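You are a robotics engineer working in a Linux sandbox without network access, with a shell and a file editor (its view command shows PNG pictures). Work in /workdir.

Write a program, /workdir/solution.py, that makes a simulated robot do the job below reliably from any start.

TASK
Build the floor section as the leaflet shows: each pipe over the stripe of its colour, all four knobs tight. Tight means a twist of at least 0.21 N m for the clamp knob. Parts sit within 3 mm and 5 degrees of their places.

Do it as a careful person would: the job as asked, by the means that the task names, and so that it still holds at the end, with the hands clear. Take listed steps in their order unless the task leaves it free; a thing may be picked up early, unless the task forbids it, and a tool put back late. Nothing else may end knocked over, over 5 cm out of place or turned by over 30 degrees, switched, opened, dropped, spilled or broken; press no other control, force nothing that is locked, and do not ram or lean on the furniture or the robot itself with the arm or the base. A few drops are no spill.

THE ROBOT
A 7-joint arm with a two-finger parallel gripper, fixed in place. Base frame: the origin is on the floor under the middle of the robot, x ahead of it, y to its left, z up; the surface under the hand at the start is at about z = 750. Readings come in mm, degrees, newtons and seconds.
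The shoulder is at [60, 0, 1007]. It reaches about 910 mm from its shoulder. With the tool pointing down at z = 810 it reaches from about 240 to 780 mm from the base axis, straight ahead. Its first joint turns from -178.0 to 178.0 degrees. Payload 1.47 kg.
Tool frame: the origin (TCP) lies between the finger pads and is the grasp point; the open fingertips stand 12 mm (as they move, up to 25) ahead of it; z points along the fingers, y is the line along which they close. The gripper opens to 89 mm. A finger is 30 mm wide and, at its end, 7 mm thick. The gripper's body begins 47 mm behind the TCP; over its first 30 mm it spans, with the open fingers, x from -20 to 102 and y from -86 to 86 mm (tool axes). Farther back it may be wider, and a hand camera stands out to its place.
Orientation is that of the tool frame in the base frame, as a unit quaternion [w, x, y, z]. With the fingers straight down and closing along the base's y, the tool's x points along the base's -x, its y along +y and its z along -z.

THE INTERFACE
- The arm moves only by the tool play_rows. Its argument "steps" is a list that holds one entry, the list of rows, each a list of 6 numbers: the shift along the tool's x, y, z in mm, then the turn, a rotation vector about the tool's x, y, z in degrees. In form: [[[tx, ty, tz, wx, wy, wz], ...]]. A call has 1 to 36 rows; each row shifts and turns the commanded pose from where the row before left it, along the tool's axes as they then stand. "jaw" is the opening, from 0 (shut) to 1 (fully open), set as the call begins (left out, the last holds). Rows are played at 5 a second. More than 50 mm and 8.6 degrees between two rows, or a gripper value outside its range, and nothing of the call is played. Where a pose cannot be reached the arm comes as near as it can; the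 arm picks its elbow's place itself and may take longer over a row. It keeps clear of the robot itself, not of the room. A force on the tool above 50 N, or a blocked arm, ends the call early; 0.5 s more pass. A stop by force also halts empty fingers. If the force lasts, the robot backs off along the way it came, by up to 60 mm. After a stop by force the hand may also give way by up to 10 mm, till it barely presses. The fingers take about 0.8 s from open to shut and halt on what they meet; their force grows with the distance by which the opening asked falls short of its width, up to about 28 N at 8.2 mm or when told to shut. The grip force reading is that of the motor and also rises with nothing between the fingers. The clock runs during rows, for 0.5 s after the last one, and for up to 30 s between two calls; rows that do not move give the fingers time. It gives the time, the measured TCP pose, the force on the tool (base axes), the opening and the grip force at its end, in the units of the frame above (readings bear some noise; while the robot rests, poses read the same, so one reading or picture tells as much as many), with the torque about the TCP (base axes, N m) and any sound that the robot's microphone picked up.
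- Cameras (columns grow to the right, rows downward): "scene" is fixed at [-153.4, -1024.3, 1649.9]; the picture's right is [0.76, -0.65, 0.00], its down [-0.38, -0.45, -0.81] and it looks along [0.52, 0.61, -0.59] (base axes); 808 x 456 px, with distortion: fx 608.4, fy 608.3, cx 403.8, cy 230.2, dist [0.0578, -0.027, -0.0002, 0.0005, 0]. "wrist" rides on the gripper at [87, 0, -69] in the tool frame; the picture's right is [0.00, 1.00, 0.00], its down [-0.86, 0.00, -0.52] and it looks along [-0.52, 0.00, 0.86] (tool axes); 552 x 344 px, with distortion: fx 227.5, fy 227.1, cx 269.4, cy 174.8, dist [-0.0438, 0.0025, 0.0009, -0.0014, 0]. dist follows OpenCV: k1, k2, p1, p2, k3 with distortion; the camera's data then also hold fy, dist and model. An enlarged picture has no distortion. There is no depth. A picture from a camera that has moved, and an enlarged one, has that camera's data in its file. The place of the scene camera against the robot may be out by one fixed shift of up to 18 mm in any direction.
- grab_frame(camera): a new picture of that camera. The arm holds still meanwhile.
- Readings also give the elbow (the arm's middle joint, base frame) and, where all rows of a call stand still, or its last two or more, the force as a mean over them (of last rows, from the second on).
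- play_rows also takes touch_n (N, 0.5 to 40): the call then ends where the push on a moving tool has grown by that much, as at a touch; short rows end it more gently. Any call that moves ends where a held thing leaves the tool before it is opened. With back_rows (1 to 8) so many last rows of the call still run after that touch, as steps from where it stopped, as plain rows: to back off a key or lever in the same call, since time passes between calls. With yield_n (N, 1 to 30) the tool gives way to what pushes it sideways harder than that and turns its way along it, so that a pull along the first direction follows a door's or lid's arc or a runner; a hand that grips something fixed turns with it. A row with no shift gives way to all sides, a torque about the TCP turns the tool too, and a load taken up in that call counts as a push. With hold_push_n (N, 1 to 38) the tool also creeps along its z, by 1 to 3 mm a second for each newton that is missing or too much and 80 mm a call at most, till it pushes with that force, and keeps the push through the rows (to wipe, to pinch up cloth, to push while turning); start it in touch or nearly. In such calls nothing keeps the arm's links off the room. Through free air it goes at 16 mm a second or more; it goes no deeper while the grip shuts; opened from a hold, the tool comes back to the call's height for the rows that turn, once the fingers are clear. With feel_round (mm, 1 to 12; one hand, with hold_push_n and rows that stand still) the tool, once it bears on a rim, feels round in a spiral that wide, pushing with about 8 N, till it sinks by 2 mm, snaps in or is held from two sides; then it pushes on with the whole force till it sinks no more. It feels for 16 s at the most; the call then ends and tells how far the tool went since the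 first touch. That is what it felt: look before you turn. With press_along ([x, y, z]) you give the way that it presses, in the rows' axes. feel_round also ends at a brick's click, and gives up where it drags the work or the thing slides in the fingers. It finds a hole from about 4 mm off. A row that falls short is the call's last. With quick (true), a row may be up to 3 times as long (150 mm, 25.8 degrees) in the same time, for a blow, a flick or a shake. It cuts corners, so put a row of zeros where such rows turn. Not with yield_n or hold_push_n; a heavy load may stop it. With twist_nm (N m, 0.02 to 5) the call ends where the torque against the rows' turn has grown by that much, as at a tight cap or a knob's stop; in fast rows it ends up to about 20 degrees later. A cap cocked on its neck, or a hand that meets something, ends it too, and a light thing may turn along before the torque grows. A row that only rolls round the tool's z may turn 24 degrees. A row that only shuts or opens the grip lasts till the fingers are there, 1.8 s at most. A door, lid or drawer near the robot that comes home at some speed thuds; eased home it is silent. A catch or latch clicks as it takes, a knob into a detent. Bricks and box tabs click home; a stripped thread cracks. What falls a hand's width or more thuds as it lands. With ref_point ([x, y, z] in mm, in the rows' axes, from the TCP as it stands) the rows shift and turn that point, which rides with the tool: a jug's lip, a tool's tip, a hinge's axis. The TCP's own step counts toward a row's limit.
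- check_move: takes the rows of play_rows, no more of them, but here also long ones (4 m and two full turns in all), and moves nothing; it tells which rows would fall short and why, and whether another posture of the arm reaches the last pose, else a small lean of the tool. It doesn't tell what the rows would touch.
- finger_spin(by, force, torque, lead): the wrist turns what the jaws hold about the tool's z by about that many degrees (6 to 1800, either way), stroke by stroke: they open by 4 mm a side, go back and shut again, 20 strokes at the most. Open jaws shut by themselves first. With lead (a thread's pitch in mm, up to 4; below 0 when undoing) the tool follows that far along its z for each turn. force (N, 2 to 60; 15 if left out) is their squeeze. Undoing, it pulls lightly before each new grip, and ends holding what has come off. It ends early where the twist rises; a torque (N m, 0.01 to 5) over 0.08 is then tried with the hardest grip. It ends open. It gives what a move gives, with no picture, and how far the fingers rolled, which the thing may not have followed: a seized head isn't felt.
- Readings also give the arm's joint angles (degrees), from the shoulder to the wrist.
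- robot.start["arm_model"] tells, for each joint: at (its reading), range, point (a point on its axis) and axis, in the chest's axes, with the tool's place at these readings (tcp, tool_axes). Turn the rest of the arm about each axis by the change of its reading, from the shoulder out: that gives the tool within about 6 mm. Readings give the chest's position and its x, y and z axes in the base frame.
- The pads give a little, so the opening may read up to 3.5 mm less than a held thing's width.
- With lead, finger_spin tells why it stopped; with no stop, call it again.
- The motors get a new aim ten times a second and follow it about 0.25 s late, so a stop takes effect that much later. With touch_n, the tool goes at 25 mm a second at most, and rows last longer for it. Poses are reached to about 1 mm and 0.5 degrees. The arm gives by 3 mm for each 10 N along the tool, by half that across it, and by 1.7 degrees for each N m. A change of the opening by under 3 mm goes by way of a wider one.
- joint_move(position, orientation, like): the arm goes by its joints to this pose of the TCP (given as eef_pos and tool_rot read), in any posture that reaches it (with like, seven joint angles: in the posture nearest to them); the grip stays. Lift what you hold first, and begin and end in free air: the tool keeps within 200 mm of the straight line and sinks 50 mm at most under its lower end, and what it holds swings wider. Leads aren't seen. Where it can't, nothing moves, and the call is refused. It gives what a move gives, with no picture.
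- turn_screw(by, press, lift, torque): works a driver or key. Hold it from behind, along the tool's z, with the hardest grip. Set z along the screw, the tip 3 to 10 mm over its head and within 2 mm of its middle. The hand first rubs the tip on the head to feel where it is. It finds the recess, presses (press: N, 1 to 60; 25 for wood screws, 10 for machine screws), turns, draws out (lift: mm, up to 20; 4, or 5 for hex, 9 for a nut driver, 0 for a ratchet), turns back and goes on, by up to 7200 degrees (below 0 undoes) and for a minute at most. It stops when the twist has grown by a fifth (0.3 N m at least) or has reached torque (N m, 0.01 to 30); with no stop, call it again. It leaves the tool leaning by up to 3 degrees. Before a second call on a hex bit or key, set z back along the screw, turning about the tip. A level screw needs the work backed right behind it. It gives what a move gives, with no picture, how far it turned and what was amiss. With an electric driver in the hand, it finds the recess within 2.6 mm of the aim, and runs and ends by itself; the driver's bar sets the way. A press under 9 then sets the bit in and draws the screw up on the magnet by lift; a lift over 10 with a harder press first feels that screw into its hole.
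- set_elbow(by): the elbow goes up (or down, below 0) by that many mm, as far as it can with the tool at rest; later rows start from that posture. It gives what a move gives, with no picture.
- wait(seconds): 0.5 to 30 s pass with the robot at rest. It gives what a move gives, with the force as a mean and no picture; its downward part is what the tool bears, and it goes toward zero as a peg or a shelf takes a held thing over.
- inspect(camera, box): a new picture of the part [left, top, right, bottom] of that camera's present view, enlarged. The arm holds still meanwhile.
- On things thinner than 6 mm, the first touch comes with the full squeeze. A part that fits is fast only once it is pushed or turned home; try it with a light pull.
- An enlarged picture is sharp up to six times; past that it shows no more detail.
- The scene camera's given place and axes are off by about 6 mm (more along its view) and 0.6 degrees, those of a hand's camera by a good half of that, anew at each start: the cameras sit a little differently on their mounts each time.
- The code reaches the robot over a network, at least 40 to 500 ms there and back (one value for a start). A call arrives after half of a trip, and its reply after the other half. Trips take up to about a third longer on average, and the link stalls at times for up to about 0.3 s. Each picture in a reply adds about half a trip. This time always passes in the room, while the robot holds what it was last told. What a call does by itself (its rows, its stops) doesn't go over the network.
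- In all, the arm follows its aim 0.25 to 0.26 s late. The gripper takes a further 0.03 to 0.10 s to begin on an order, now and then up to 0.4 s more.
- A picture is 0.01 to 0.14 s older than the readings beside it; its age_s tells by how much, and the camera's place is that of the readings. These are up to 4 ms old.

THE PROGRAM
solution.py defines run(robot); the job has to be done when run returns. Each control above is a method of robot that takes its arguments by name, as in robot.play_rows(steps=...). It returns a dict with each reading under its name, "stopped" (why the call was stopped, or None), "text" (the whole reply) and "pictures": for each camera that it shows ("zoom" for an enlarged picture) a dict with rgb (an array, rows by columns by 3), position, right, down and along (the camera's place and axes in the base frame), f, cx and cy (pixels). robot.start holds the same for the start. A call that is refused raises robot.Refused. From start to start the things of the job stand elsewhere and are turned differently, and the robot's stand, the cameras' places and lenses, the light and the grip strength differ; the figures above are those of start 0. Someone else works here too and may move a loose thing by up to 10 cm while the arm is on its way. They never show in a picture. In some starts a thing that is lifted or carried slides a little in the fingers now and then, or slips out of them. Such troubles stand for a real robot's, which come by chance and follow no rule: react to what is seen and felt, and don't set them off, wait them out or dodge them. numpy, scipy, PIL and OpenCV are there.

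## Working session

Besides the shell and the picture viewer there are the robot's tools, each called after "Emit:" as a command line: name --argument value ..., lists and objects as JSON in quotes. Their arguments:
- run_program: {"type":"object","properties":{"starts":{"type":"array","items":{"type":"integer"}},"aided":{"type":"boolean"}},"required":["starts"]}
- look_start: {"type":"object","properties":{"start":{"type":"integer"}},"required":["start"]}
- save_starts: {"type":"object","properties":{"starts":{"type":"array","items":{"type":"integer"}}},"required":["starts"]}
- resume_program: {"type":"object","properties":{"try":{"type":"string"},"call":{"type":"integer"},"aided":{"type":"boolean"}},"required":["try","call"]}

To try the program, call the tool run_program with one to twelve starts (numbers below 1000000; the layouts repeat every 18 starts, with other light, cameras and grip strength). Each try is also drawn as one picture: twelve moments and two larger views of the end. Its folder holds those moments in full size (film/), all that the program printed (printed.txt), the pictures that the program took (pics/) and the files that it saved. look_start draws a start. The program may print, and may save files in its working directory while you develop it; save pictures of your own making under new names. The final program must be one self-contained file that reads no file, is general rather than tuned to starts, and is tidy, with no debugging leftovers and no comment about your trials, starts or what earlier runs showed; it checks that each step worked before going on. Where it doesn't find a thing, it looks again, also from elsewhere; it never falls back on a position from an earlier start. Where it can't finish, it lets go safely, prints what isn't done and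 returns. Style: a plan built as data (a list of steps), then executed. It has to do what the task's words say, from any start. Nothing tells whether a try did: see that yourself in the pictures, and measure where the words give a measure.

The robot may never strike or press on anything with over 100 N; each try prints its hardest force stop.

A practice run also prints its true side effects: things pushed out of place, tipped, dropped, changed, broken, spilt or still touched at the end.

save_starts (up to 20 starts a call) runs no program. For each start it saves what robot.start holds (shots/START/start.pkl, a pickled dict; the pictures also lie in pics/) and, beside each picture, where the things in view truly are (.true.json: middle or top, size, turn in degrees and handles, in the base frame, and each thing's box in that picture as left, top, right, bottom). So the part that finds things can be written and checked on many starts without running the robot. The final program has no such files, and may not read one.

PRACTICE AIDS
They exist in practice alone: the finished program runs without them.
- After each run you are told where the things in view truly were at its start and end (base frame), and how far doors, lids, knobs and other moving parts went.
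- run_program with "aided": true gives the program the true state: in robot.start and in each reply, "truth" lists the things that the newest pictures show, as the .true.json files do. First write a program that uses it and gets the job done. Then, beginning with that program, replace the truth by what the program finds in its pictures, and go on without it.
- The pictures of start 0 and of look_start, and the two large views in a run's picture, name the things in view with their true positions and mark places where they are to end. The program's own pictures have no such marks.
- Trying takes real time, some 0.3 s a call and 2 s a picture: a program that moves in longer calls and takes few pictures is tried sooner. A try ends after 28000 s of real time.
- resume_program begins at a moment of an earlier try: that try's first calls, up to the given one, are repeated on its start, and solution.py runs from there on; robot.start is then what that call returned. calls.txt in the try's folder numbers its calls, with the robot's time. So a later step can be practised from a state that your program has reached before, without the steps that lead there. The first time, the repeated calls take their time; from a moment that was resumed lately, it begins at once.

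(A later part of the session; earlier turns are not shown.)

```bash
cd /workdir && cat src/35_find.py src/40_scene.py
```

```text
# ----------------------------------------------------------------------------- finding things

class Chart:
    """A grid over a part of the table, in which views are laid over one another."""

    def __init__(self, low, high, screens=(), step=2.0):
        self.low, self.high, self.screens, self.step = low, high, screens, step
        self.xy = np.stack(np.meshgrid(np.arange(low[0], high[0], step), np.arange(low[1], high[1], step)), axis=-1)

    def colour(self, view, z):
        """The log colour of each cell, were it at the height z."""
        cells = np.dstack([self.xy, np.full(self.xy.shape[:2], z)])
        colours = view.colour(cells)
        seen = np.isfinite(colours[..., 0])
        for box in self.screens:
            seen[seen] = ~box.hides(view.eye, cells[seen])
        colours[~seen] = np.nan
        return colours

    def covers(self, pose):
        return bool((pose[:2, 3] > self.low).all() and (pose[:2, 3] < self.high).all())

    def slopes(self, views, z, tint, power):
        """The direction of the edges at the height z as a complex number, the mean of all views."""
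        total, count = 0, 0
        for view in views:
            along_y, along_x = np.gradient(cv2.GaussianBlur((self.colour(view, z) @ tint), (0, 0), 0.8))
            slope = along_x + 1j * along_y
            seen, slope = np.isfinite(slope), np.nan_to_num(slope)
            total, count = total + (slope / (np.abs(slope) + FAINT * 0.6)) ** power, count + seen
        return total / np.maximum(count, 1)

    def matches(self, views, z, look, yaws, most):
        """The best level poses for the lines of `look`, which lie at the height z."""
        points, outward, tints, _ = look.marks.transpose(1, 0, 2)
        power = 2 if look.either else 1
        fields = [(self.slopes(views, z, tint, power), (tints == tint).all(axis=1)) for tint in np.unique(tints, axis=0)]
        spots, inward = points[:, 0] + 1j * points[:, 1], -outward[:, 0] - 1j * outward[:, 1]
        margin = int(np.abs(spots).max() / self.step) + 2
        fields = [(np.pad(values.astype(np.complex64), margin), chosen) for values, chosen in fields]
        rows, columns = self.xy.shape[:2]
        best, best_yaw = np.full((rows, columns), -1.0, np.float32), np.zeros((rows, columns))
        for yaw in yaws:
            spin, score = np.exp(1j * math.radians(yaw)), np.zeros((rows, columns), np.float32)
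            for values, chosen in fields:
                for cell, normal in zip(np.round(spots[chosen] * spin / self.step), (inward[chosen] * spin) ** power):
                    x, y = int(cell.real) + margin, int(cell.imag) + margin
                    window = values[y:y + rows, x:x + columns]
                    score += window.real * np.float32(normal.real) + window.imag * np.float32(normal.imag)
            best_yaw[score > best] = yaw
            best = np.maximum(best, score)
        return [(self.xy[cell], best_yaw[cell]) for cell in peaks(best / len(points), round(14 / self.step), 0.12, most)]


def peaks(score, radius, least, most):
    score = np.nan_to_num(score).astype(np.float32)
    tops = np.argwhere((score >= cv2.dilate(score, np.ones((2 * radius + 1,) * 2))) & (score > least))
    return sorted(map(tuple, tops), key=lambda cell: -score[cell])[:most]


def disc(diameter):
    size = 2 * round(diameter / 2) + 1
    return cv2.getStructuringElement(cv2.MORPH_ELLIPSE, (size, size))


def lying(position, yaw):
    """The pose of a dowel that lies on its side."""
    return frame(position, turn([0, 0, yaw]) @ turn([0, 90, 0]))


def table_like(colours):
    """The share of the colours, given against the table's, that could be the table in light or shade."""
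    colours = colours[np.isfinite(colours[:, 0])]
    return np.mean((np.abs(colours @ WOODY) < 0.16) & (colours @ LIGHT > -0.65)) if len(colours) else 1.0


class Finder:
    """Finds parts that rest on a level surface in a set of views."""

    def __init__(self, views, table_colour, screens=(), floor=TABLE):
        self.views, self.table_colour, self.screens, self.floor = views, table_colour, screens, floor

    def near(self, point, most=3):
        """The views that show the point best: steeply and closely."""
        def merit(view):
            return view.scale(point) * unit(view.eye - point)[2] ** 4
        return sorted((view for view in self.views if view.shows(point)), key=merit, reverse=True)[:most]

    def polish(self, kind, pose, span=4.0, swing=None):
        """Fits a part near the pose; None if no view shows it or its colour is wrong."""
        views = self.near(pose[:3, 3])
        if not views:
            return None
        if kind in (RED_PIPE, BLUE_PIPE):
            twists, axes = lattice([100, 4, 8, 0, 0, 0], [2, 2, 8, 1, 1, 1]), turn([0, 0, yaw_of(pose)])
            twists = twists[pose[2, 3] + twists[:, 2] > self.floor + 5]
            pose = nudged(pose, twists[sweep(views, kind.look, pose, twists, 1.5, axes, self.screens).argmax()], axes)
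        step = max(1.0, span / 8)
        spin = min(5.0, math.degrees(2 * step / kind.size[0]))
        if swing is None:
            swing = 30 if kind is KNOB else 3 * spin
        if kind is DOWEL:
            swing = 0 if pose[2, 2] > 0.9 else max(swing, 20)
        fit = locate(views, kind.look, pose, [span, span, 0, 0, 0, swing], [step, step, 1, 1, 1, spin],
                     screens=self.screens, freedom=[span, span, 1.0, 0, 0, swing])
        tint, least, most = kind.shade
        inside = apply(fit.pose, np.outer(np.linspace(-0.4, 0.4, 9), [kind.size[0], 0, 0]) + UP * kind.size[2] * 0.4)
        shades = np.concatenate([(view.colour(inside) - self.table_colour) @ tint for view in views])
        shades = shades[np.isfinite(shades)]
        if not len(shades) or not least < np.median(shades) < most or fit.count < 15:
            return None
        return Part(kind, fit.pose, fit.support)

    def on_table(self, part):
        """Whether what lies round the part has the table's colour, for the most part."""
        half = np.divide(part.kind.size, 2) + 9
        round_it = apply(part.pose, shell(-half, half, 6)) * [1, 1, 0] + UP * self.floor
        round_it = round_it[part.box(4).distance(round_it) > 2]
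        colours = [np.zeros((0, 3))]
        for view in self.near(part.pose[:3, 3]):
            hidden = np.any([box.hides(view.eye, round_it) for box in [*self.screens, part.box(1)]], axis=0)
            if not hidden.all():
                colours.append(view.colour(round_it[~hidden]) - view.brightness() - self.table_colour)
        return table_like(np.vstack(colours)) >= 0.4

    def guesses(self, kind, chart):
        if kind is DOWEL:
            return self.dowel_guesses(chart)
        if kind is KNOB:
            return self.knob_guesses(chart)
        x, y, z = np.divide(kind.size, 2)
        look, top = kind.look, z
        if look.body is not None:
            look, top = Look([(rectangle(-x, x, -y, y, 0), look.tint, look.tint)], spacing=8.0), 0
        yaws = np.arange(0, 180, min(4.0, math.degrees(2.8 / x)))
        return [level([*xy, self.floor + prop + z], yaw) for prop in kind.props
                for xy, yaw in chart.matches(self.views, self.floor + prop + z + top, look, yaws, KIT[kind] * 2 + 3)]

    def knob_guesses(self, chart):
        """Dark patches of a knob's size."""
        found = []
        for view in self.views:
            dark = -(chart.colour(view, self.floor + 20) @ LIGHT)
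            solid = cv2.morphologyEx(np.nan_to_num(dark, nan=-9).astype(np.float32), cv2.MORPH_CLOSE, disc(18 / chart.step))
            core = cv2.erode(solid, disc(18 / chart.step))
            score = core - cv2.morphologyEx(core, cv2.MORPH_OPEN, disc(36 / chart.step))
            ringed = cv2.blur(np.nan_to_num(solid - dark), (7, 7))
            found += [chart.xy[cell] for cell in peaks(ringed * (score > 0.3), 8, 0.05, 8)]
        return [level([*xy, self.floor + KNOB.size[2] / 2]) for xy in found]

    def dowel_guesses(self, chart):
        """Narrow patches of wood colour, each tried as a standing and as a lying dowel."""
        found = []
        for view in self.views:
            woody = chart.colour(view, self.floor + 20) @ WOODY
            filled = np.nan_to_num(woody, nan=9).astype(np.float32)
            narrow = np.where(np.isfinite(woody), filled - cv2.morphologyEx(filled, cv2.MORPH_OPEN, disc(18 / chart.step)), 0)
            narrow = cv2.GaussianBlur(narrow * (woody > self.table_colour @ WOODY + 0.15), (0, 0), 4 / chart.step)
            for cell in peaks(narrow, round(6 / chart.step), 0.1, 40):
                middle = np.r_[chart.xy[cell], self.floor + 20]
                if any(box.distance(middle) < 2 or box.hides(view.eye, middle) for box in self.screens):
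                    continue
                flat = view.ground(view.project(middle), self.floor + 5)
                for pose in [level(middle)] + [lying(flat, yaw) for yaw in range(0, 180, 30)]:
                    swing = 0 if pose[2, 2] > 0.9 else 10
                    twists = lattice([10, 10, 0, 0, 0, swing], [2, 2, 1, 1, 1, 10])
                    scores = sweep([view], DOWEL.look, pose, twists, 1.5, screens=self.screens)
                    if scores.max() > 0.4:
                        found.append((scores.max(), nudged(pose, twists[scores.argmax()])))
        kept = []
        for _, pose in sorted(found, key=lambda item: -item[0]):
            if all(apart(pose, other) > 5 or abs(pose[2, 2] - other[2, 2]) > 0.5 for other in kept):
                kept.append(pose)
        return kept[:40]

    def find(self, kind, chart, least=0.55):
        """All parts of that kind on the chart, the surest first."""
        guesses = []
        for pose in self.guesses(kind, chart):
            if all(length(pose[:3, 3] - other[:3, 3]) > 4 for other in guesses):
                guesses.append(pose)
        parts = [self.polish(kind, pose) for pose in guesses]
        kept = []
        for part in sorted(filter(None, parts), key=lambda part: -part.support):
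            boxes = [*self.screens, *(other.box() for other in kept)]
            if part.support >= least and all(box.distance(part.pose[:3, 3]) > 3 for box in boxes) and self.on_table(part):
                kept.append(part)
        return kept



# ----------------------------------------------------------------------------- what is known of the table

class Scene:
    def __init__(self, shoulder):
        self.base = None      # the pose of the base's top face
        self.floor = TABLE
        self.table_colour = None
        self.table_outline = None  # the lines round a convex area that is surely table
        self.leaflet = []     # boxes
        self.taken = []       # boxes round spots that were seen not to be bare
        self.loose = []       # parts
        self.built = []       # parts, with poses in the base's axes
        self.column = [Box(frame(shoulder), (-68, -68, -300), (68, 68, -70)),
                       Box(frame(shoulder), (-75, -100, -70), (75, 100, 70))]

    def set_leaflet(self, pose, margin):
        """The leaflet leans back on its stand; the pose is that of its lower edge."""
        wide = 210 + margin
        self.leaflet = [Box(pose @ frame(rotation=turn([0, 30, 0])), (-margin, -wide, 0), (60, wide, 300 + margin)),
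                        Box(pose, (70, -wide, 0), (400, wide, 120)), Box(pose, (150, -wide, 0), (400, wide, 265))]

    def section(self):
        """Boxes round the base, its studs and what is built on it."""
        if self.base is None:
            return []
        boxes = [Box(self.base, (-150, -95, -BASE_THICKNESS), (150, 95, 0))]
        for x, y in STUDS:
            boxes += [Box(self.base, (x - r, y - r, 0), (x + r, y + r, top)) for r, top in ((4, STUD_HEIGHT), (7, 7))]
        return boxes + [part.kind.box(self.base @ part.pose) for part in self.built]

    def section_look(self):
        return Look(BASE_LINES + [(apply(part.pose, path), *tints) for part in self.built if not part.kind.look.either
                                  for path, *tints in part.kind.look.lines])

    def boxes(self, without=None):
        return self.leaflet + self.section() + [part.box() for part in self.loose if part is not without]

    def finder(self, views, without=None):
        return Finder(views, self.table_colour, self.boxes(without), self.floor)

    def of_kind(self, kind):
        return [part for part in self.loose if part.kind is kind]

    def update(self, views, chart, kinds):
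        """Replaces what is known of these kinds on the chart by what the views show."""
        self.loose = [part for part in self.loose if not (part.kind in kinds and chart.covers(part.pose))]
        for kind in kinds:
            room = KIT[kind] - sum(part.kind is kind for part in self.built + self.loose)
            self.loose += self.finder(views).find(kind, chart)[:room]

    def free_spots(self, part, chain, rest, room, most=8):
        """Poses on the table near the part, turned as `rest` but for their yaw, with about so much room all round."""
        boxes = self.boxes(part) + self.taken + self.column + [Box(self.base, (-190, -115, -30), (190, 115, 0))]
        half = np.divide(part.kind.size, 2)
        outline = shell(-half, half, 20) @ rest.T
        places = [np.array([x, y, self.floor - outline[:, 2].min()]) for x in range(200, 800, 20) for y in range(-600, 700, 20)]
        places = sorted((place for place in places if 280 < chain.radius(place) < 660),
                        key=lambda place: length(place - part.pose[:3, 3]))
        yaws = [0] if part.kind.round and abs(rest[2, 2]) > 0.9 else range(0, 180, 15)
        spots = []
        for gap in (room, room * 0.7, room * 0.5):
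            for place in np.array(places)[clearance(np.array(places), boxes, gap) >= gap]:
                for pose in (level(place, yaw) for yaw in yaws):
                    points = apply(pose, outline)
                    if (not any(apart(pose, spot) < 50 and abs(wrap(yaw_of(pose) - yaw_of(spot), 180)) < 40 for spot in spots)
                            and apart(pose, part.pose) > 20 and self.surely_table(points)
                            and clearance(points, boxes, gap).min() >= gap):
                        spots.append(pose)
                if len(spots) >= most:
                    return [spot @ frame(rotation=rest) for spot in spots]
        return [spot @ frame(rotation=rest) for spot in spots]

    def surely_table(self, points):
        return bool((points[:, :2] @ self.table_outline[:, :2].T + self.table_outline[:, 2] < 0).all())


# ----------------------------------------------------------------------------- planning grips and ways

TILTS = (0, 10, -10, 20, -20, 30, -30, 40, 50, 60)
RELEASE = 6  # the fingers let go by opening this much wider than the part


@dataclass
class Grip:
    pose: np.ndarray  # of the tool, in the part's axes
    width: float
    opening: float
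    cost: float


@dataclass
class Move:
    part: Part
    grip: Grip
    target: np.ndarray
    cost: float


def grips(part, floor):
    """All the ways to take hold of the part from above, as it rests."""
    kind, axes = part.kind, part.pose[:3, :3]
    rising = int(np.abs(axes[2]).argmax())
    up, height = np.eye(3)[rising] * np.sign(axes[2, rising]), kind.size[rising]
    if kind.round and rising == 2:
        sides = [(turn([0, 0, yaw])[:, 0], kind.size[0], (0,)) for yaw in range(0, 360, 15)]
    else:
        sides = [(np.eye(3)[along] * sign, kind.size[across], kind.offsets if kind.size[along] == max(kind.size) else (0,))
                 for along, across in itertools.permutations({0, 1, 2} - {rising}) if kind.size[across] <= 80
                 for sign in (1, -1)]
    sunk = min(kind.depth * 0.4, height / 2) if height > 16 else height / 2  # the middle of the touch, under the top
    room = part.pose[2, 3] + height / 2 - sunk - floor - 1.0
    bite = min(kind.depth - sunk, room)
    for (along, width, offsets), tilt, spare in itertools.product(sides, TILTS, (14, 7)):
        rotation = np.c_[along, np.cross(along, up), -up] @ turn([0, tilt, 0])
        sine, cosine = math.sin(math.radians(tilt)), math.cos(math.radians(tilt))
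        aside = np.clip(10 - (room - 5 - (bite - 5) * cosine) / max(abs(sine), 1e-6), 0, 10) * -np.sign(tilt)
        for rank, offset in enumerate(offsets):
            touch = along * offset + up * (height / 2 - sunk)
            pose = frame(touch - rotation @ [aside, 0, tip_length(width) - bite], rotation)
            cost = max(tilt, -1.5 * tilt) / 10 + (tilt != 0) + rank + (14 - spare) / 5 + 3 * (width > 60)
            cost += 6 * sum(abs((part.pose @ pose)[:3, 1] @ missed[:3, 1]) > 0.9 and apart(part.pose @ pose, missed) < 15
                            for missed in part.missed)
            yield Grip(pose, width, min(width + spare, FULL_OPENING), cost)


class Planner:
    """Finds grips, viewpoints and ways that the arm reaches and that keep clear of what is known."""

    def __init__(self, chain, scene):
        self.chain, self.scene = chain, scene
        self.load = np.zeros((0, 3))  # points on the part in the hand, in tool axes

    def raised(self, pose):
        """The pose, lifted till hand and load pass over the studs."""
        outline = np.vstack([self.load, *(corners(*block) for block in finger_blocks(40)[:4] + BODY_BLOCKS)])
        return shifted(pose, UP * max(0.0, self.scene.floor + 142 - apply(pose, outline)[:, 2].min()))

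    def arm_is_clear(self, joints):
        elbow, wrist = self.chain.forward(joints)[1][3:5]
        return clearance(np.linspace(elbow, wrist, 8), self.scene.leaflet, 70).min() >= 70

    def strain(self, pose, opening, boxes):
        """The cost of coming down to the pose: infinite if it is out of reach or the hand would touch anything."""
        tips, rest = (apply(pose, points) for points in hand_points(opening))
        if tips[:, 2].min() < self.scene.floor - 0.5 or rest[:, 2].min() < self.scene.floor + 6:
            return math.inf
        joints = self.chain.solve(pose)
        if joints is None or not self.arm_is_clear(joints) or self.chain.solve(self.raised(pose), joints) is None:
            return math.inf
        tip_gap, gap = (min(clearance(points + UP * rise, boxes, 15).min() for rise in (0, 20, 45, 90))
                        for points in (tips, rest))
        if tip_gap < 0.5 or gap < 3.5:
            return math.inf
        return (joints[6] / 110) ** 2 + max(0, 6 - tip_gap) / 3 + max(0, 12 - gap) / 4

    def best_move(self, part, targets, drop=0.0, straight=False):
        """The best grip that takes the part to one of the targets, or None. `straight`: the hand ends upright."""
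        boxes = self.scene.boxes(part) + self.scene.column
        best, known = None, {}
        for grip in sorted(grips(part, self.scene.floor), key=lambda grip: grip.cost):
            if best and grip.cost >= best.cost:
                break
            ends = [(target, shifted(target @ grip.pose, UP * drop)) for target in targets]
            ends = [(target, end) for target, end in ends if -end[2, 2] > (0.999 if straight else 0.45)]
            cost = grip.cost + self.strain(part.pose @ grip.pose, grip.opening, boxes + [part.box(-3)]) if ends else math.inf
            for target, end in ends if cost < (best.cost if best else math.inf) else ():
                key = (np.round(end, 2) + 0.0).tobytes()
                if key not in known:
                    known[key] = self.strain(end, grip.width + RELEASE, boxes)
                if cost + known[key] < (best.cost if best else math.inf):
                    best = Move(part, grip, target, cost + known[key])
        return best

    def hemmed_in(self, part, boxes):
        """Whether the boxes leave no plain grip on the part."""
        return all(self.strain(part.pose @ grip.pose, grip.opening, boxes) > 4
                   for grip in grips(part, self.scene.floor) if grip.cost < 2.5)

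    def way_round(self, part, goals, drop=0.0):
        """A move to a free spot: upright, or else as the part rests now if it can go on from there."""
        spots = self.scene.free_spots(part, self.chain, np.eye(3), 45)
        upright = [spot @ turned for spot in spots for turned in part.kind.turns()]
        move = self.best_move(part, upright)
        if move or part.upright():
            return move
        now = part.pose
        for spot in self.scene.free_spots(part, self.chain, now[:3, :3], 100, 24):
            move = self.best_move(part, [spot])
            part.pose = spot
            onward = move and (self.best_move(part, goals, drop) or self.best_move(part, upright))
            part.pose = now
            if onward:
                return move
        return None

    def air(self, pose):
        """How far hand and load are from the tall things."""
        points = apply(pose, np.vstack([self.load, hand_points(50)[1]]))
        return clearance(points, self.scene.leaflet + self.scene.column).min()

    def viewpoint(self, target, distance, heading, eye):
        """A pose from which the camera, at `eye` in the tool, looks steeply down on the target; or None."""
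        bearing = self.chain.bearing(target)
        options = itertools.product((heading, bearing, bearing - 50, bearing + 50), range(-24, 49, 8), (19, 8, 30), (1, 0.8))

        def cost(option):
            way, tilt, slant, share = option
            return (abs(wrap(way - heading)) / 50 + abs(slant - tilt) / 12 + abs(tilt) / 16
                    + abs(slant - 19) / 5 + 10 * (1 - share))

        for way, tilt, slant, share in sorted(options, key=cost):
            rotation = pointing(way, tilt)
            ray = rotation @ turn([0, -slant, 0])[:, 2]
            pose = self.raised(frame(target - ray * distance * share - rotation @ eye, rotation))
            joints = self.chain.solve(pose) if self.air(pose) > 20 else None
            if joints is not None and abs(joints[6]) < 160 and self.arm_is_clear(joints):
                return pose
        return None

    def route(self, start, goal):
        """Rows from one raised pose to another, swinging round the robot and, if need be, drawing in on the way."""
        first, last = self.chain.polar(start), self.chain.polar(goal)
        gap = min(12, self.air(start) - 2, self.air(goal) - 2)
        for inner, outer in ((0, 999), (0, 660), (300, 560), (340, 460), (340, 380)):
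            stops = [first, *(np.r_[np.clip(end[0], inner, outer), end[1:]] for end in (first, last)), last]
            path, joints = [start], None
            for a, b in zip(stops, stops[1:]):
                change = b - a
                way = length([change[0], math.radians(change[1]) * max(a[0], b[0]), change[2]])
                count = math.ceil(max(way / 44, (abs(change[1] + change[3]) + length(change[4:])) / 7.5) - 1e-6)
                for i in range(1, count + 1):
                    path += between(path[-1], self.raised(self.chain.from_polar(a + change * i / count)), 49, 8.4)
            for pose in path[1:-1]:
                joints = self.chain.solve(pose, joints)
                if joints is None or self.air(pose) < gap or not self.arm_is_clear(joints):
                    break
            else:
                return path[1:]
        raise Trouble("there is no clear way for the hand")
```

```bash
cd /workdir && cat src/50_rig.py src/60_build.py
```

```text
# ----------------------------------------------------------------------------- moving and looking

class Rig:
    """The arm with its camera and with what it holds."""

    def __init__(self, robot):
        self.robot, self.arm = robot, Arm(robot)
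        self.scene = Scene(self.arm.chain.shoulder)
        self.planner = Planner(self.arm.chain, self.scene)
        picture = robot.start["pictures"]["wrist"]
        self.frame_size = np.array(picture["rgb"].shape[1::-1])
        self.mount_error = np.zeros(6)
        first = View(picture, self.mount_error)
        self.mount, self.focal, self.centre = inverse(self.arm.pose) @ first.given, first.focal, first.centre
        self.held = None  # a part, with its pose in the tool's axes

    def hold(self, part):
        self.held = part
        half = np.divide(part.kind.size, 2) if part else None
        self.planner.load = apply(part.pose, shell(-half, half, 20)) if part else np.zeros((0, 3))

    def free_move(self, rows, opening=None):
        if rows and not self.arm.play(rows, opening):
            raise Trouble(self.arm.stopped)

    def rise(self):
        """Straight up to where the hand may travel."""
        arm = self.arm
        top = self.planner.raised(arm.aim)
        if top[2, 3] > arm.aim[2, 3] + 1:
            self.free_move(between(arm.aim, shifted(arm.aim, UP * 6), 3) + between(shifted(arm.aim, UP * 6), top, 30))
        if not arm.aim_known or abs(arm.joints[2]) > 25:
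            arm.jump(arm.aim)

    def travel(self, goal, opening=None):
        """To the raised pose above the goal."""
        self.rise()
        self.free_move(self.planner.route(self.arm.aim, self.planner.raised(goal)), opening)

    def lower(self, goal, guarded, force=4.0):
        """Down to the goal, feeling for a touch over the last `guarded` mm. Tells how far above it the tool stopped."""
        arm = self.arm
        if arm.aim[2, 3] > goal[2, 3] + guarded + 1:
            self.free_move(between(arm.aim, shifted(goal, UP * guarded), 25))
        above = shifted(goal, UP * (arm.aim[2, 3] - goal[2, 3]))
        rows = between(arm.aim, above, 4, 1) + between(above, goal, 4)
        if not arm.play(rows, touch_n=force) and "row's line" not in arm.text:
            raise Trouble(arm.stopped)
        return arm.pose[2, 3] - goal[2, 3]

    def shoot(self, points, bare=True):
        """An enlarged picture of the points; with `bare`, the fingers and their load are blanked out."""
        seen = apply(inverse(self.arm.pose @ self.mount), points)
        spots = np.clip(seen[:, :2] / np.maximum(seen[:, 2:], 1) * self.focal + self.centre, 0, self.frame_size)
        low, high = spots.min(axis=0) - 4, spots.max(axis=0) + 4
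        size = self.frame_size * np.clip(((high - low) / self.frame_size).max(), 1 / 6, 1)
        corner = np.clip((low + high - size) / 2, 0, self.frame_size - size)
        reply = self.robot.inspect(camera="wrist", box=[int(value) for value in (*corner, *(corner + size))])
        view = View(reply["pictures"]["zoom"], self.mount_error)
        view.tool = view.given @ inverse(self.mount)
        if bare:
            for low, high in finger_blocks(self.arm.opening):
                view.blank(apply(view.tool, corners(np.subtract(low, 1.5), np.add(high, 1.5))))
            if self.held:
                view.blank(apply(view.tool, self.held.box(3).corners))
        return view

    def look(self, points, distance, heading=None):
        """Goes where the camera sees the points from that distance and takes a picture; None if it can't."""
        middle = (points.min(axis=0) + points.max(axis=0)) / 2
        heading = self.arm.chain.bearing(middle) if heading is None else heading
        pose = self.planner.viewpoint(middle, distance, heading, self.mount[:3, 3])
        if pose is None:
            return None
        self.travel(pose)
        return self.shoot(points)

    def look_over(self, places, distance=360, heading=None):
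        """Wide views of the table round these places."""
        views = []
        for x, y in places:
            patch = ring(distance * 0.42, self.scene.floor + 15, (x, y))
            try:
                views.append(self.look(patch, distance, heading))
            except Trouble as trouble:
                print(f"a view is left out: {trouble}")
        return [view for view in views if view]


# ----------------------------------------------------------------------------- the survey

def calibrate(views, base):
    """The error of the camera's mount and the pose of the base that fit the stripes in all views."""
    poses = [locate([view], STRIPES, base, [14, 14, 0, 0, 0, 2], [1.5, 1.5, 1, 1, 1, 1], freedom=[9, 9, 9, 0, 0, 3]).pose
             for view in views]
    error = np.zeros(6)

    def errors(values, traces):
        for view in views:
            view.correct(values[:6])
        pose = nudged(base, np.r_[values[6:8], 0, 0, 0, values[8]])
        return np.concatenate([misfit(view, pose, traced) + values[9] for view, traced in zip(views, traces)]
                              + [values[:3] / 3, values[3:6] / 0.35])

    for reach in (1.5, 1, 1):
        traces = [trace(view, STRIPES, pose, reach) for view, pose in zip(views, poses)]
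        values = least_squares(errors, np.r_[error, np.zeros(4)], args=(traces,), loss="soft_l1", f_scale=0.5).x
        spread = np.median(np.abs(errors(values, traces)))
        error, base = values[:6], nudged(base, np.r_[values[6:8], 0, 0, 0, values[8]])
        poses = [base] * len(views)
    if spread > 0.4:
        raise Trouble("the views of the stripes do not agree")
    return error, base


class Surveyor:
    """Finds the base, the leaflet and the loose parts."""

    def __init__(self, rig):
        self.rig, self.scene = rig, rig.scene
        self.rounds = 0

    def begin(self):
        rig, arm = self.rig, self.rig.arm
        rig.free_move(between(arm.aim, frame([*arm.aim[:2, 3], TABLE + 350], arm.aim[:3, :3]), 45))
        arm.jump(frame([400, 20, TABLE + 365], pointing(0, 12)))
        overview = self.find_base()
        self.find_leaflet()
        self.calibrate_camera(overview)
        self.survey(list(KIT))

    def find_base(self):
        top = TABLE + BASE_THICKNESS
        for place in [(470, 20), (470, 200), (470, -200), (580, 0), (360, 0)]:
            for view in self.rig.look_over([place], 430, 0):
                chart = Chart(np.subtract(place, 260), np.add(place, 260))
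                fits = [locate([view], COLOURED_STRIPES, level([*xy, top], yaw), [5, 5, 0, 0, 0, 2], [1] * 6,
                               freedom=[9, 9, 9, 0, 0, 3])
                        for xy, yaw in chart.matches([view], top, COLOURED_STRIPES, range(0, 360, 2), 5)]
                best = max(fits, key=lambda fit: fit.support * (fit.count > 220), default=None)
                if best and best.support > 0.7:
                    self.scene.base = level([*best.pose[:2, 3], top], yaw_of(best.pose))
                    return view
        raise Trouble("the base is not to be seen")

    def find_leaflet(self):
        """The leaflet stands behind the base; till it is seen, that whole strip is kept clear of."""
        scene = self.scene
        guess = level([scene.base[0, 3] + 150, scene.base[1, 3], TABLE])
        scene.set_leaflet(shifted(guess, [20, 0, 0]), 60)
        for distance in (400, 470):
            view = self.rig.look(apply(guess, LEAFLET.body * [1, 1.4, 1]), distance, 0)
            fit = view and locate([view], LEAFLET, guess, [70, 110, 0, 0, 0, 16], [6, 6, 1, 1, 1, 2],
                                  freedom=[30, 30, 8, 0, 3, 10])
            if fit and fit.support > 0.35:
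                scene.set_leaflet(level([*fit.pose[:2, 3], TABLE], yaw_of(fit.pose)), 6)
                return

    def calibrate_camera(self, overview):
        """Feels the height of the base, and looks at its stripes from three sides."""
        rig, scene = self.rig, self.scene
        middle, bearing = scene.base[:3, 3], rig.arm.chain.bearing(scene.base[:3, 3])
        points = apply(scene.base, rectangle(-120, 120, -45, 45, 0))
        views = [overview] + [rig.look(points, distance, bearing + side) for side, distance in ((115, 300), (-115, 240), (0, 250))]
        views = [view for view in views if view]
        scene.base = calibrate(views, scene.base)[1]
        heading = bearing + wrap(yaw_of(scene.base) - bearing, 90)
        touch = frame(scene.base[:3, 3] + UP * (tip_length(0) - 12), pointing(heading))
        rig.travel(touch, 0)
        if rig.lower(touch, 26, 3) < 1.5:
            raise Trouble("the base is not felt where it is seen")
        scene.base[2, 3] = rig.arm.pose[2, 3] - tip_length(0)
        scene.floor = scene.base[2, 3] - BASE_THICKNESS
        rig.mount_error, scene.base = calibrate(views, scene.base)

    def survey(self, kinds):
        """Looks over the whole table within reach, each time from somewhat different places."""
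        scene, middle = self.scene, self.scene.base[1, 3]
        shift = np.array([(0, 0), (70, 110), (-40, -110), (100, -50)][self.rounds % 4])
        self.rounds += 1
        tiles = [(520, -240), (700, -240), (700, -440), (520, -440), (300, -440), (300, -240), (300, 0), (540, 0),
                 (520, 240), (300, 240), (300, 460), (520, 460), (680, 460), (700, 240)]
        views = self.rig.look_over([shift + (x, middle + y) for x, y in tiles], heading=0)
        chart = Chart((150, middle - 660), (880, middle + 680), scene.leaflet)
        if scene.table_colour is None:
            colours = np.concatenate([chart.colour(view, scene.floor)[::5, ::5].reshape(-1, 3) for view in views])
            scene.table_colour = np.nanmedian(colours - colours.mean(axis=1, keepdims=True), axis=0)
        scene.update(views, chart, kinds)
        if scene.table_outline is None:
            feet = np.vstack([box.corners[:, :2] for box in scene.boxes()[len(scene.leaflet):]])
            scene.table_outline = ConvexHull(feet).equations
            scene.taken += [part.box(20) for part in scene.of_kind(RED_PIPE) + scene.of_kind(BLUE_PIPE)]  # their rest

    def search(self, kind, place):
        """Looks for parts of that kind round a place."""
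        turned = level([*place[:2], 0], self.rig.arm.chain.bearing(place))
        views = self.rig.look_over(apply(turned, [(-110, -50, 0), (0, 70, 0), (110, -50, 0)])[:, :2], 330)
        reach = 150 + max(kind.size) / 2
        self.scene.update(views, Chart(place[:2] - reach, place[:2] + reach, self.scene.leaflet), [kind])

    def track_base(self, view, without=None):
        """Fits the base anew to a view of it; if it isn't where it was, it is sought round about."""
        scene = self.scene
        look = scene.section_look()
        fit = locate([view], look, scene.base, [4, 4, 0, 0, 0, 2], [1, 1, 1, 1, 1, 0.5], screens=scene.boxes())
        if fit.support < 0.45 or fit.count < 40:
            views = self.rig.look_over([scene.base[:2, 3] + (dx, 0) for dx in (-60, 40)], 400)
            for spans, steps in (([120, 120, 0, 0, 0, 36], [5, 5, 1, 1, 1, 2]), ([4, 4, 0, 0, 0, 2], [1, 1, 1, 1, 1, 0.5])):
                fit = locate(views, look, scene.base, spans, steps, screens=scene.section())
                former, scene.base = scene.base, fit.pose
            if fit.support < 0.45:
                scene.base = former
                raise Trouble("the base is not to be made out")
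            return False
        scene.base = fit.pose
        return True


# ----------------------------------------------------------------------------- building

ATTEMPTS = 8       # for each step
PITCH = 1.25       # of the studs' thread
TIGHT = 0.32       # N m, with a margin over what the task asks


class Builder:
    def __init__(self, robot):
        self.rig = Rig(robot)
        self.arm, self.scene, self.planner = self.rig.arm, self.rig.scene, self.rig.planner
        self.surveyor = Surveyor(self.rig)
        self.failures = (Trouble, robot.Refused)
        self.origin = None  # where the held part was taken from

    # ---- one step

    def carry_out(self, step):
        self.make_room(step)
        for _ in range(ATTEMPTS):
            try:
                if self.attempt(step):
                    return True
            except self.failures as trouble:
                print(f"{step.name}: {trouble}")
                self.recover()
        return False

    def make_room(self, step):
        """Moves aside the parts that would be hemmed in once this step is done."""
        scene, planner = self.scene, self.planner
        coming = step.kind.box(scene.base @ step.seat)
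        for part in list(scene.loose):
            if (part.kind not in (step.kind, HOLDER) and coming.distance(part.box().corners).min() < 200
                    and planner.hemmed_in(part, scene.section() + [coming]) and not planner.hemmed_in(part, scene.section())):
                try:
                    self.shift([part], [])
                except self.failures as trouble:
                    print(f"making room for {step.name}: {trouble}")
                    self.recover()

    def attempt(self, step):
        """Seats a part for the step, or only moves one to where it can be gripped better (then False)."""
        if not self.scene.of_kind(step.kind):
            self.surveyor.survey([step.kind])
        seat = self.scene.base @ step.seat
        parts = sorted(self.scene.of_kind(step.kind), key=lambda part: apart(part.pose, self.scene.base))
        parts = [part for part in parts if apart(part.pose, seat) < 30] or parts
        if not parts:
            raise Trouble("no such part is to be seen")
        seats, moves = [seat @ turned for turned in step.kind.turns()], []
        for part in parts:
            moves += filter(None, [self.planner.best_move(part, seats, step.kind.drop, step.kind is KNOB)])
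            if moves and moves[-1].cost < 4:
                break
        if not moves:
            self.shift(parts, seats)
            return False
        move = min(moves, key=lambda move: move.cost)
        variant = inverse(self.scene.base) @ move.target
        self.take(move)
        self.insert(step, variant, move.grip.width)
        if step.kind is KNOB:
            self.screw_down(step)
        else:
            self.let_go(move.grip.width)
        self.check_seat(step)
        return True

    def shift(self, parts, goals):
        """Sets one of the parts down on a free spot."""
        for part in parts:
            move = self.planner.way_round(part, goals, part.kind.drop)
            if move:
                self.check_bare(part, move.target)
                self.take(move)
                self.set_down(move.target, move.grip.width)
                return
        raise Trouble("the hand can't get at the part")

    def check_bare(self, part, spot):
        half = np.divide(part.kind.size, 2) + 10
        patch = apply(spot, shell(-half, half, 4)) * [1, 1, 0] + UP * self.scene.floor
        view = self.rig.look(patch, 1.3 * viewing_distance(part.kind))
        if view:
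            for box in self.scene.boxes():
                patch = patch[~box.hides(view.eye, patch)]
            if table_like(view.colour(patch) - view.brightness() - self.scene.table_colour) > 0.97:
                return
        self.scene.taken.append(part.kind.box(spot))
        raise Trouble("the spot chosen for a new grip is not bare")

    # ---- taking and letting go

    def take(self, move):
        rig, arm, scene = self.rig, self.arm, self.scene
        part, grip, kind = move.part, move.grip, move.part.kind
        view = rig.look(part.box(8).corners, viewing_distance(kind), yaw_of(part.pose @ grip.pose))
        seen = view and scene.finder([view], part).polish(kind, part.pose)
        if view and not (seen and seen.support > 0.5):
            self.surveyor.search(kind, part.pose[:3, 3])
            raise Trouble("the part is not where it was seen before")
        pose = part.pose @ grip.pose
        if seen:
            pose = shifted(pose, seen.pose[:3, 3] - part.pose[:3, 3]) if kind.round and part.upright() else seen.pose @ grip.pose
            pose = shifted(pose, UP * (part.pose[2, 3] - seen.pose[2, 3]))
            part.pose = shifted(seen.pose, UP * (part.pose[2, 3] - seen.pose[2, 3]))
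        rig.travel(pose, grip.opening)
        short = rig.lower(pose, max(kind.depth + 15, scene.floor + 95 - pose[2, 3]))
        if short > 3:
            part.missed.append(pose)
            raise Trouble(f"the hand touched something {short:.0f} mm above the grip")
        arm.grip(0)
        if abs(arm.opening - grip.width) > 3.5:
            part.missed.append(pose)
            closed_at = arm.opening
            arm.grip(grip.opening)
            raise Trouble(f"the fingers closed to {closed_at:.0f} mm, not to {grip.width:.0f}")
        scene.loose.remove(part)
        self.origin = part.pose
        rig.hold(Part(kind, squared(inverse(arm.pose) @ part.pose, kind)))
        rig.rise()

    def check_hold(self):
        """Sees how the part sits in the fingers now."""
        rig, held = self.rig, self.rig.held
        if self.arm.opening < 3:
            raise Trouble("the fingers are empty")
        points = held.box(6).corners
        view = rig.shoot(np.clip(points, [-45, -60, -60], [100, 60, 60]) @ self.arm.pose[:3, :3].T + self.arm.pose[:3, 3], bare=False)
        look, axes = held.kind.look.anywhere(), view.tool[:3, :3]
        fit = locate([view], look, view.tool @ held.pose, [2, 0, 2, 0, 2, 0], [0.5, 1, 0.5, 1, 1, 1], axes,
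                     freedom=[3, 0.5, 3, 0, 3, 0])
        return fit, inverse(view.tool) @ fit.pose

    def let_go(self, width):
        self.arm.grip(min(width + RELEASE, FULL_OPENING))
        self.rig.hold(None)
        self.rig.rise()

    def set_down(self, spot, width):
        rig = self.rig
        kind = rig.held.kind
        rig.travel(spot @ inverse(rig.held.pose))
        self.check_hold()
        rig.lower(shifted(spot @ inverse(rig.held.pose), -3 * UP), 40, 2)
        placed = self.arm.pose @ rig.held.pose
        self.scene.loose.append(Part(kind, frame([*placed[:2, 3], spot[2, 3]], spot[:3, :3])))
        self.let_go(width)

    def recover(self):
        """Gets the hand free and clear after a failed attempt."""
        rig = self.rig
        try:
            if rig.held and self.arm.opening < 3:
                kind, place = rig.held.kind, (self.arm.pose @ rig.held.pose)[:3, 3]
                rig.hold(None)
                self.surveyor.search(kind, place)
            elif rig.held:
                self.set_down(self.origin, self.arm.opening)
            rig.rise()
        except self.failures as trouble:
            print(f"while getting clear: {trouble}")

    # ---- seating

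    def insert(self, step, variant, width):
        """Brings the held part over its seat and down into it."""
        rig, arm, scene, kind = self.rig, self.arm, self.scene, step.kind

        def goal():
            return scene.base @ variant @ inverse(rig.held.pose)

        for _ in range(3):
            rig.travel(goal())
            if not self.surveyor.track_base(rig.shoot(scene.section()[0].corners)):
                rig.travel(goal())
            rig.free_move(between(arm.aim, shifted(goal(), UP * (kind.entry + 12)), 25))
            self.check_hold()
            deep = shifted(goal(), -2 * UP)
            gap = rig.lower(deep, 99) - 2
            if gap > kind.drop + 1.5:
                down = arm.pose[:3, :3].T @ -UP
                arm.play([arm.aim] * 2, hold_push_n=8, feel_round=3, press_along=down.tolist())
                gap = arm.pose[2, 3] - goal()[2, 3]
            if gap <= kind.drop + 1.5:
                return
            print(f"{step.name}: it stands {gap:.0f} mm above its seat")
        raise Trouble("it does not go in")

    def screw_down(self, step):
        arm = self.arm
        self.rig.hold(None)
        for _ in range(5):
            arm.spin(by=1440, lead=PITCH, torque=TIGHT)
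            if "torque asked for" in arm.text:
                break
        self.rig.rise()

    def check_seat(self, step):
        """Looks at the seated part. If it is out of place it counts as loose again."""
        scene, kind = self.scene, step.kind
        seat = scene.base @ step.seat
        view = self.rig.look(np.vstack([kind.box(seat, 5).corners]), viewing_distance(kind), yaw_of(self.arm.aim))
        fit = locate([view], kind.look.anywhere(), seat, [4, 4, 0, 0, 0, 30 if kind is KNOB else 0], [0.5, 0.5, 1, 1, 1, 4],
                     screens=scene.boxes(), freedom=[4, 4, 2, 0, 0, 0 if kind is DOWEL else 3])
        scene.built.append(Part(kind, step.seat))
        return fit, inverse(seat) @ fit.pose


def viewing_distance(kind):
    return max(200, 1.2 * kind.size[0] + 20)


def squared(pose, kind):
    """The pose of a part in the tool after the pads have centred it and turned it parallel to themselves."""
    rotation = pose[:3, :3]
    if not (kind.round and abs(rotation[1, 2]) < 0.3):
        across = rotation[:, np.abs(rotation[1]).argmax()]
        rotation = turn(np.degrees(np.cross(across * np.sign(across[1]), [0, 1, 0]))) @ rotation
    return frame(pose[:3, 3] * [1, 0, 1], rotation)


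def run(robot):
    builder, plan = Builder(robot), leaflet_plan()
    try:
        builder.surveyor.begin()
        while plan and builder.carry_out(plan[0]):
            print(f"{plan.pop(0).name}: done")
    except builder.failures as trouble:
        print(trouble)
    builder.recover()
    print("Not done: " + ", ".join(step.name for step in plan) if plan else "The floor section is built.")
```

```bash
cd /workdir && cat exp/build.sh exp/dev.py exp/off.py exp/mont.py exp/vis0.py; ls runs; ls runs/012_start0 | head -20
```

```text
cd /workdir; cat src/*.py "$@" > solution.py; python3 -m py_compile solution.py

import time as _time, pickle
np.set_printoptions(suppress=True,linewidth=200,precision=1)
_STD=('clock','eef_pos','tool_rot','force','moment','opening','grasp_force','joint angles','elbow','chest position','chest axes',"joints allow a turn about the tool's z of",'mean force')
def show(a,tag=''):
    print(tag,a.pose[:3,3],'F',a.force,'op',a.opening,(a.stopped or '')[:60].replace('stopped in ','').replace('the force on the tool changed by as much as','touch'),[l for l in a.text.split('\n') if l.split(':')[0] not in _STD and l!=a.stopped and 'stops so far' not in l] or '',flush=True)
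CAM=np.array([87,0,-69.])
def view_pose(C,hd,tilt,dist,ang=18):
    R=pointing(hd,tilt); d=np.array([-math.sin(math.radians(ang)),0,math.cos(math.radians(ang))])
    return frame(np.array(C,float)-R@(CAM+d*dist),R)
def box_at(T,X,half):
    Y=(np.array(X)-(T[:3,3]+T[:3,:3]@CAM))@T[:3,:3]
    u=269.4+227.5*Y[1]/(Y@[-.517,0,.856]); v=174.8+227.5*(Y@[-.856,0,-.517])/(Y@[-.517,0,.856]); h=227.5*half/(Y@[-.517,0,.856])
    return [int(max(0,u-h)),int(max(0,v-h*.62)),int(min(552,u+h)),int(min(344,v+h*.62))]
def scene_box(p,X,half):
    Y=np.array(X)-p['position']; z=Y@p['along']; u=p['cx']+p['f']*(Y@p['right'])/z; v=p['cy']+p['f']*(Y@p['down'])/z; h=p['f']*half/z
    return [int(max(0,u-h)),int(max(0,v-h*.56)),int(min(808,u+h)),int(min(456,v+h*.56))]
class X:
    def __init__(s,robot,err=None):
        s.r=robot; s.a=Arm(robot); s.err=np.zeros(6) if err is None else np.array(err)
    def jump(s,T): s.a.jump(T,s.a.chain.solve(T))
    def go(s,T,z=990):
        a=s.a; a.move(frame([*a.aim[:2,3],max(z,a.aim[2,3])],a.aim[:3,:3])); s.jump(frame([*T[:2,3],max(z,T[2,3])],T[:3,:3])); a.move(T)
    def look(s,C,half): return View(s.r.inspect(camera='wrist',box=box_at(s.a.pose,C,half))['pictures']['zoom'],s.err)
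    def scene(s,C,half=90):
        p=dict(position=np.array([-153.4,-1024.3,1649.9]),right=np.array([0.7619,-0.6477,0]),down=np.array([-0.3841,-0.4517,-0.8053]),along=np.array([0.5216,0.6135,-0.5929]),f=608.4,cx=403.8,cy=230.2)
        s.r.inspect(camera='scene',box=scene_box(p,C,half))
    def touch(s,T,n,stride=4,tag='touch',**k):
        s.a.move(T,stride,touch_n=n,**k); show(s.a,tag)
    def still(s,tag='still',n=3):
        s.a.play([s.a.aim]*n); show(s.a,tag)
import sys,glob,pickle,json,time,os
sys.path.insert(0,'/workdir/exp')
from vis0 import load
from meas import truth,RUNS
exec(''.join(open(f).read() for f in sorted(glob.glob('/workdir/src/*.py'))))
np.set_printoptions(suppress=True,linewidth=200,precision=1)
cal=pickle.load(open('/workdir/exp/cal.pkl','rb'))
def detect(i):
    err,P=cal[i]; V=[View(load(f),err) for f in sorted(glob.glob(RUNS[i]+'/pics/*zoom.png'))]
    for v in V: v.eye[2]+=776-P[2,3]
    ch=Chain(pickle.load(open(f'/workdir/shots/{i}/start.pkl','rb'))); s=Scene(ch.shoulder); s.base=shifted(P,[0,0,776-P[2,3]])
    guess=level([P[0,3]+150,P[1,3],750]); t0=time.time()
    fit=locate([V[-1]],LEAFLET,guess,[70,110,0,0,0,16],[6,6,1,1,1,2],freedom=[30,30,8,0,3,10])
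    out=f'{i} '
    s.set_leaflet(level([*fit.pose[:2,3],750],yaw_of(fit.pose)),6)
    V=V[4:-1]; y=P[1,3]; chart=Chart((150,y-660),(880,y+680),s.leaflet)
    cols=np.concatenate([chart.colour(v,750)[::5,::5].reshape(-1,3) for v in V]); s.table_colour=np.nanmedian(cols-cols.mean(1,keepdims=True),0)
    tr=truth(i)
    for k,n in KIT.items():
        ps=s.finder(V).find(k,chart,0.35); s.loose+=[p for p in ps[:n] if p.support>.55]
        T=[t for t in tr if t['name'].endswith(k.name)]
        def e(p):
            d=min([length(p.pose[:3,3]-t['centre']) for t in T] or [99]); return f'{100*p.support:.0f}'+('L' if not p.upright() else '')+('' if d<5.5 or (k in(KNOB,BATTEN,HOLDER) and p in ps[:n]) else f'!({p.pose[0,3]:.0f},{p.pose[1,3]:.0f})')
        out+=f'|{k.name[:3]} '+' '.join(e(p) for p in ps[:n])+(' / '+' '.join(e(p) for p in ps[n:n+1]) if ps[n:] else '')+('' if len(ps)>=n else ' MISSING')
    print(out,f'{time.time()-t0:.0f}s',flush=True)
    pickle.dump((s.base,fit.pose,[(p.kind.name,p.pose) for p in s.loose]),open(f'/workdir/exp/scene{i}.pkl','wb'))
def restore(i):
    ch=Chain(pickle.load(open(f'/workdir/shots/{i}/start.pkl','rb'))); s=Scene(ch.shoulder)
    s.base,L,ps=pickle.load(open(f'/workdir/exp/scene{i}.pkl','rb')); s.set_leaflet(level([*L[:2,3],750],yaw_of(L)),6)
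    K={k.name:k for k in KIT}; s.loose=[Part(K[n],p) for n,p in ps]
    feet=np.vstack([b.corners[:,:2] for b in s.boxes()[3:]]); s.table_outline=ConvexHull(feet).equations
    s.taken+=[p.box(20) for p in s.loose if 'pipe' in p.kind.name]
    return ch,s
def dry(i):
    ch,s=restore(i); pl=Planner(ch,s); out=f'{i}:'; t0=time.time(); at=frame([400,20,1100],pointing(0))
    def desc(m):
        g=m.part.pose@m.grip.pose; t=math.degrees(math.asin(g[2,0]))
        return f'{m.cost:.0f}'+(f't{t:.0f}' if abs(t)>1 else '')+('n' if m.grip.opening-m.grip.width<8 else '')+(f'o{m.grip.pose[0,3]:.0f}' if m.part.kind in (JOIST,BATTEN) and abs(m.grip.pose[0,3])>20 else '')
    def go(m):
        nonlocal at,out
        g=m.part.pose@m.grip.pose
        v=pl.viewpoint(m.part.pose[:3,3],viewing_distance(m.part.kind),yaw_of(g),np.array([87,0,-69.]))
        if v is None: out+='(noview)'
        for p in (v,g,m.target@m.grip.pose):
            if p is None: continue
            p=pl.raised(p)
            try: pl.route(at,p)
            except Trouble: out+='(noroute)'
            at=p
    def shift(parts,goals,tag):
        nonlocal out
        for p in parts:
            m=pl.way_round(p,goals,p.kind.drop)
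            if m: out+=f'[{tag}{desc(m)} {p.pose[:2,3].round()}>{m.target[:2,3]}]'.replace('.',''); go(m); p.pose=m.target; return True
        out+='FAIL'+tag+str([p.pose[:2,3].round() for p in parts])
    for st in leaflet_plan():
        seat=s.base@st.seat; seats=[seat@t for t in st.kind.turns()]
        out+=' '+st.name[0]; coming=st.kind.box(seat)
        for p in list(s.loose):
            if p.kind not in (st.kind,HOLDER) and coming.distance(p.box().corners).min()<200 and pl.hemmed_in(p,s.section()+[coming]) and not pl.hemmed_in(p,s.section()): shift([p],[],'room-'+p.kind.name[:3])
        for n in range(4):
            parts=sorted(s.of_kind(st.kind),key=lambda p:apart(p.pose,s.base)); ms=[]
            for p in parts:
                ms+=filter(None,[pl.best_move(p,seats,st.kind.drop,st.kind is KNOB)])
                if ms and ms[-1].cost<4: break
            if ms:
                m=min(ms,key=lambda m:m.cost); out+=desc(m); go(m); s.loose.remove(m.part); break
            if not shift(parts,seats,'S'): break
        s.built.append(Part(st.kind,st.seat))
    print(out,f'{time.time()-t0:.0f}s',flush=True)
if __name__=='__main__':
    for i in [int(a) for a in sys.argv[2:]] or sorted(RUNS): globals()[sys.argv[1]](i)
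import sys,glob
from PIL import Image, ImageDraw
def mont(fs,out,cols=3,scale=1.0):
    ims=[Image.open(f).convert('RGB') for f in fs]
    w=int(max(i.size[0] for i in ims)*scale); h=int(max(i.size[1] for i in ims)*scale)
    W=Image.new('RGB',(w*cols,h*((len(ims)+cols-1)//cols)))
    for j,(i,f) in enumerate(zip(ims,fs)):
        i=i.resize((int(i.size[0]*scale),int(i.size[1]*scale)),Image.LANCZOS)
        ImageDraw.Draw(i).text((3,3),f.split('/')[-1][:-4],fill=(0,255,255))
        W.paste(i,((j%cols)*w,(j//cols)*h))
    W.save(out)
if __name__=='__main__':
    mont(sys.argv[3:],'/workdir/pics/m.png',int(sys.argv[1]),float(sys.argv[2]))
import json,glob,numpy as np,cv2,pickle,math
from PIL import Image
from scipy.spatial.transform import Rotation as Rot
from scipy.optimize import least_squares
from scipy.ndimage import map_coordinates
def load(f):
    j=json.load(open(f[:-4]+'.json')); j['rgb']=np.array(Image.open(f).convert('RGB'))
    for k in('position','right','down','along'): j[k]=np.array(j[k],float)
    return j
def cam(p,d=np.zeros(6)):
    R=Rot.from_matrix(np.c_[p['right'],p['down'],p['along']]).as_matrix()
    return R@Rot.from_rotvec(np.radians(d[3:6])).as_matrix(), p['position']+R@d[:3]
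def proj(p,X,d=np.zeros(6)):
    R,c=cam(p,d); Y=(np.asarray(X)-c)@R
    return Y[...,:2]/Y[...,2:]*p['f']+[p['cx'],p['cy']]
def back(p,uv,z,d=np.zeros(6)):
    R,c=cam(p,d); uv=np.asarray(uv,float)
    v=np.concatenate([(uv-[p['cx'],p['cy']])/p['f'],np.ones(uv.shape[:-1]+(1,))],-1)@R.T
    return c+v*((z-c[2])/v[...,2:])
def ortho(p,c,yaw,w,h,z,res,d=np.zeros(6)):
    u,v=np.meshgrid((np.arange(int(w/res))-w/res/2+.5)*res,(np.arange(int(h/res))-h/res/2+.5)*res)
    a=math.radians(yaw); X=np.stack([c[0]+u*math.cos(a)+v*math.sin(a),c[1]+u*math.sin(a)-v*math.cos(a),0*u+z],-1)
    m=proj(p,X,d).astype(np.float32); return cv2.remap(p['rgb'],m[...,0],m[...,1],cv2.INTER_CUBIC)
002_start1
003_start0
004_start0
005_start0
006_start0
007_start0
007_start1
007_start16
008_start10
008_start11
008_start14
008_start15
008_start2
008_start3
008_start4
008_start5
008_start6
008_start7
008_start8
008_start9
009_start0
010_start0
011_start0
012_start0
013_start0
calls.txt
film
film.png
pics
printed.txt
solution.py
```

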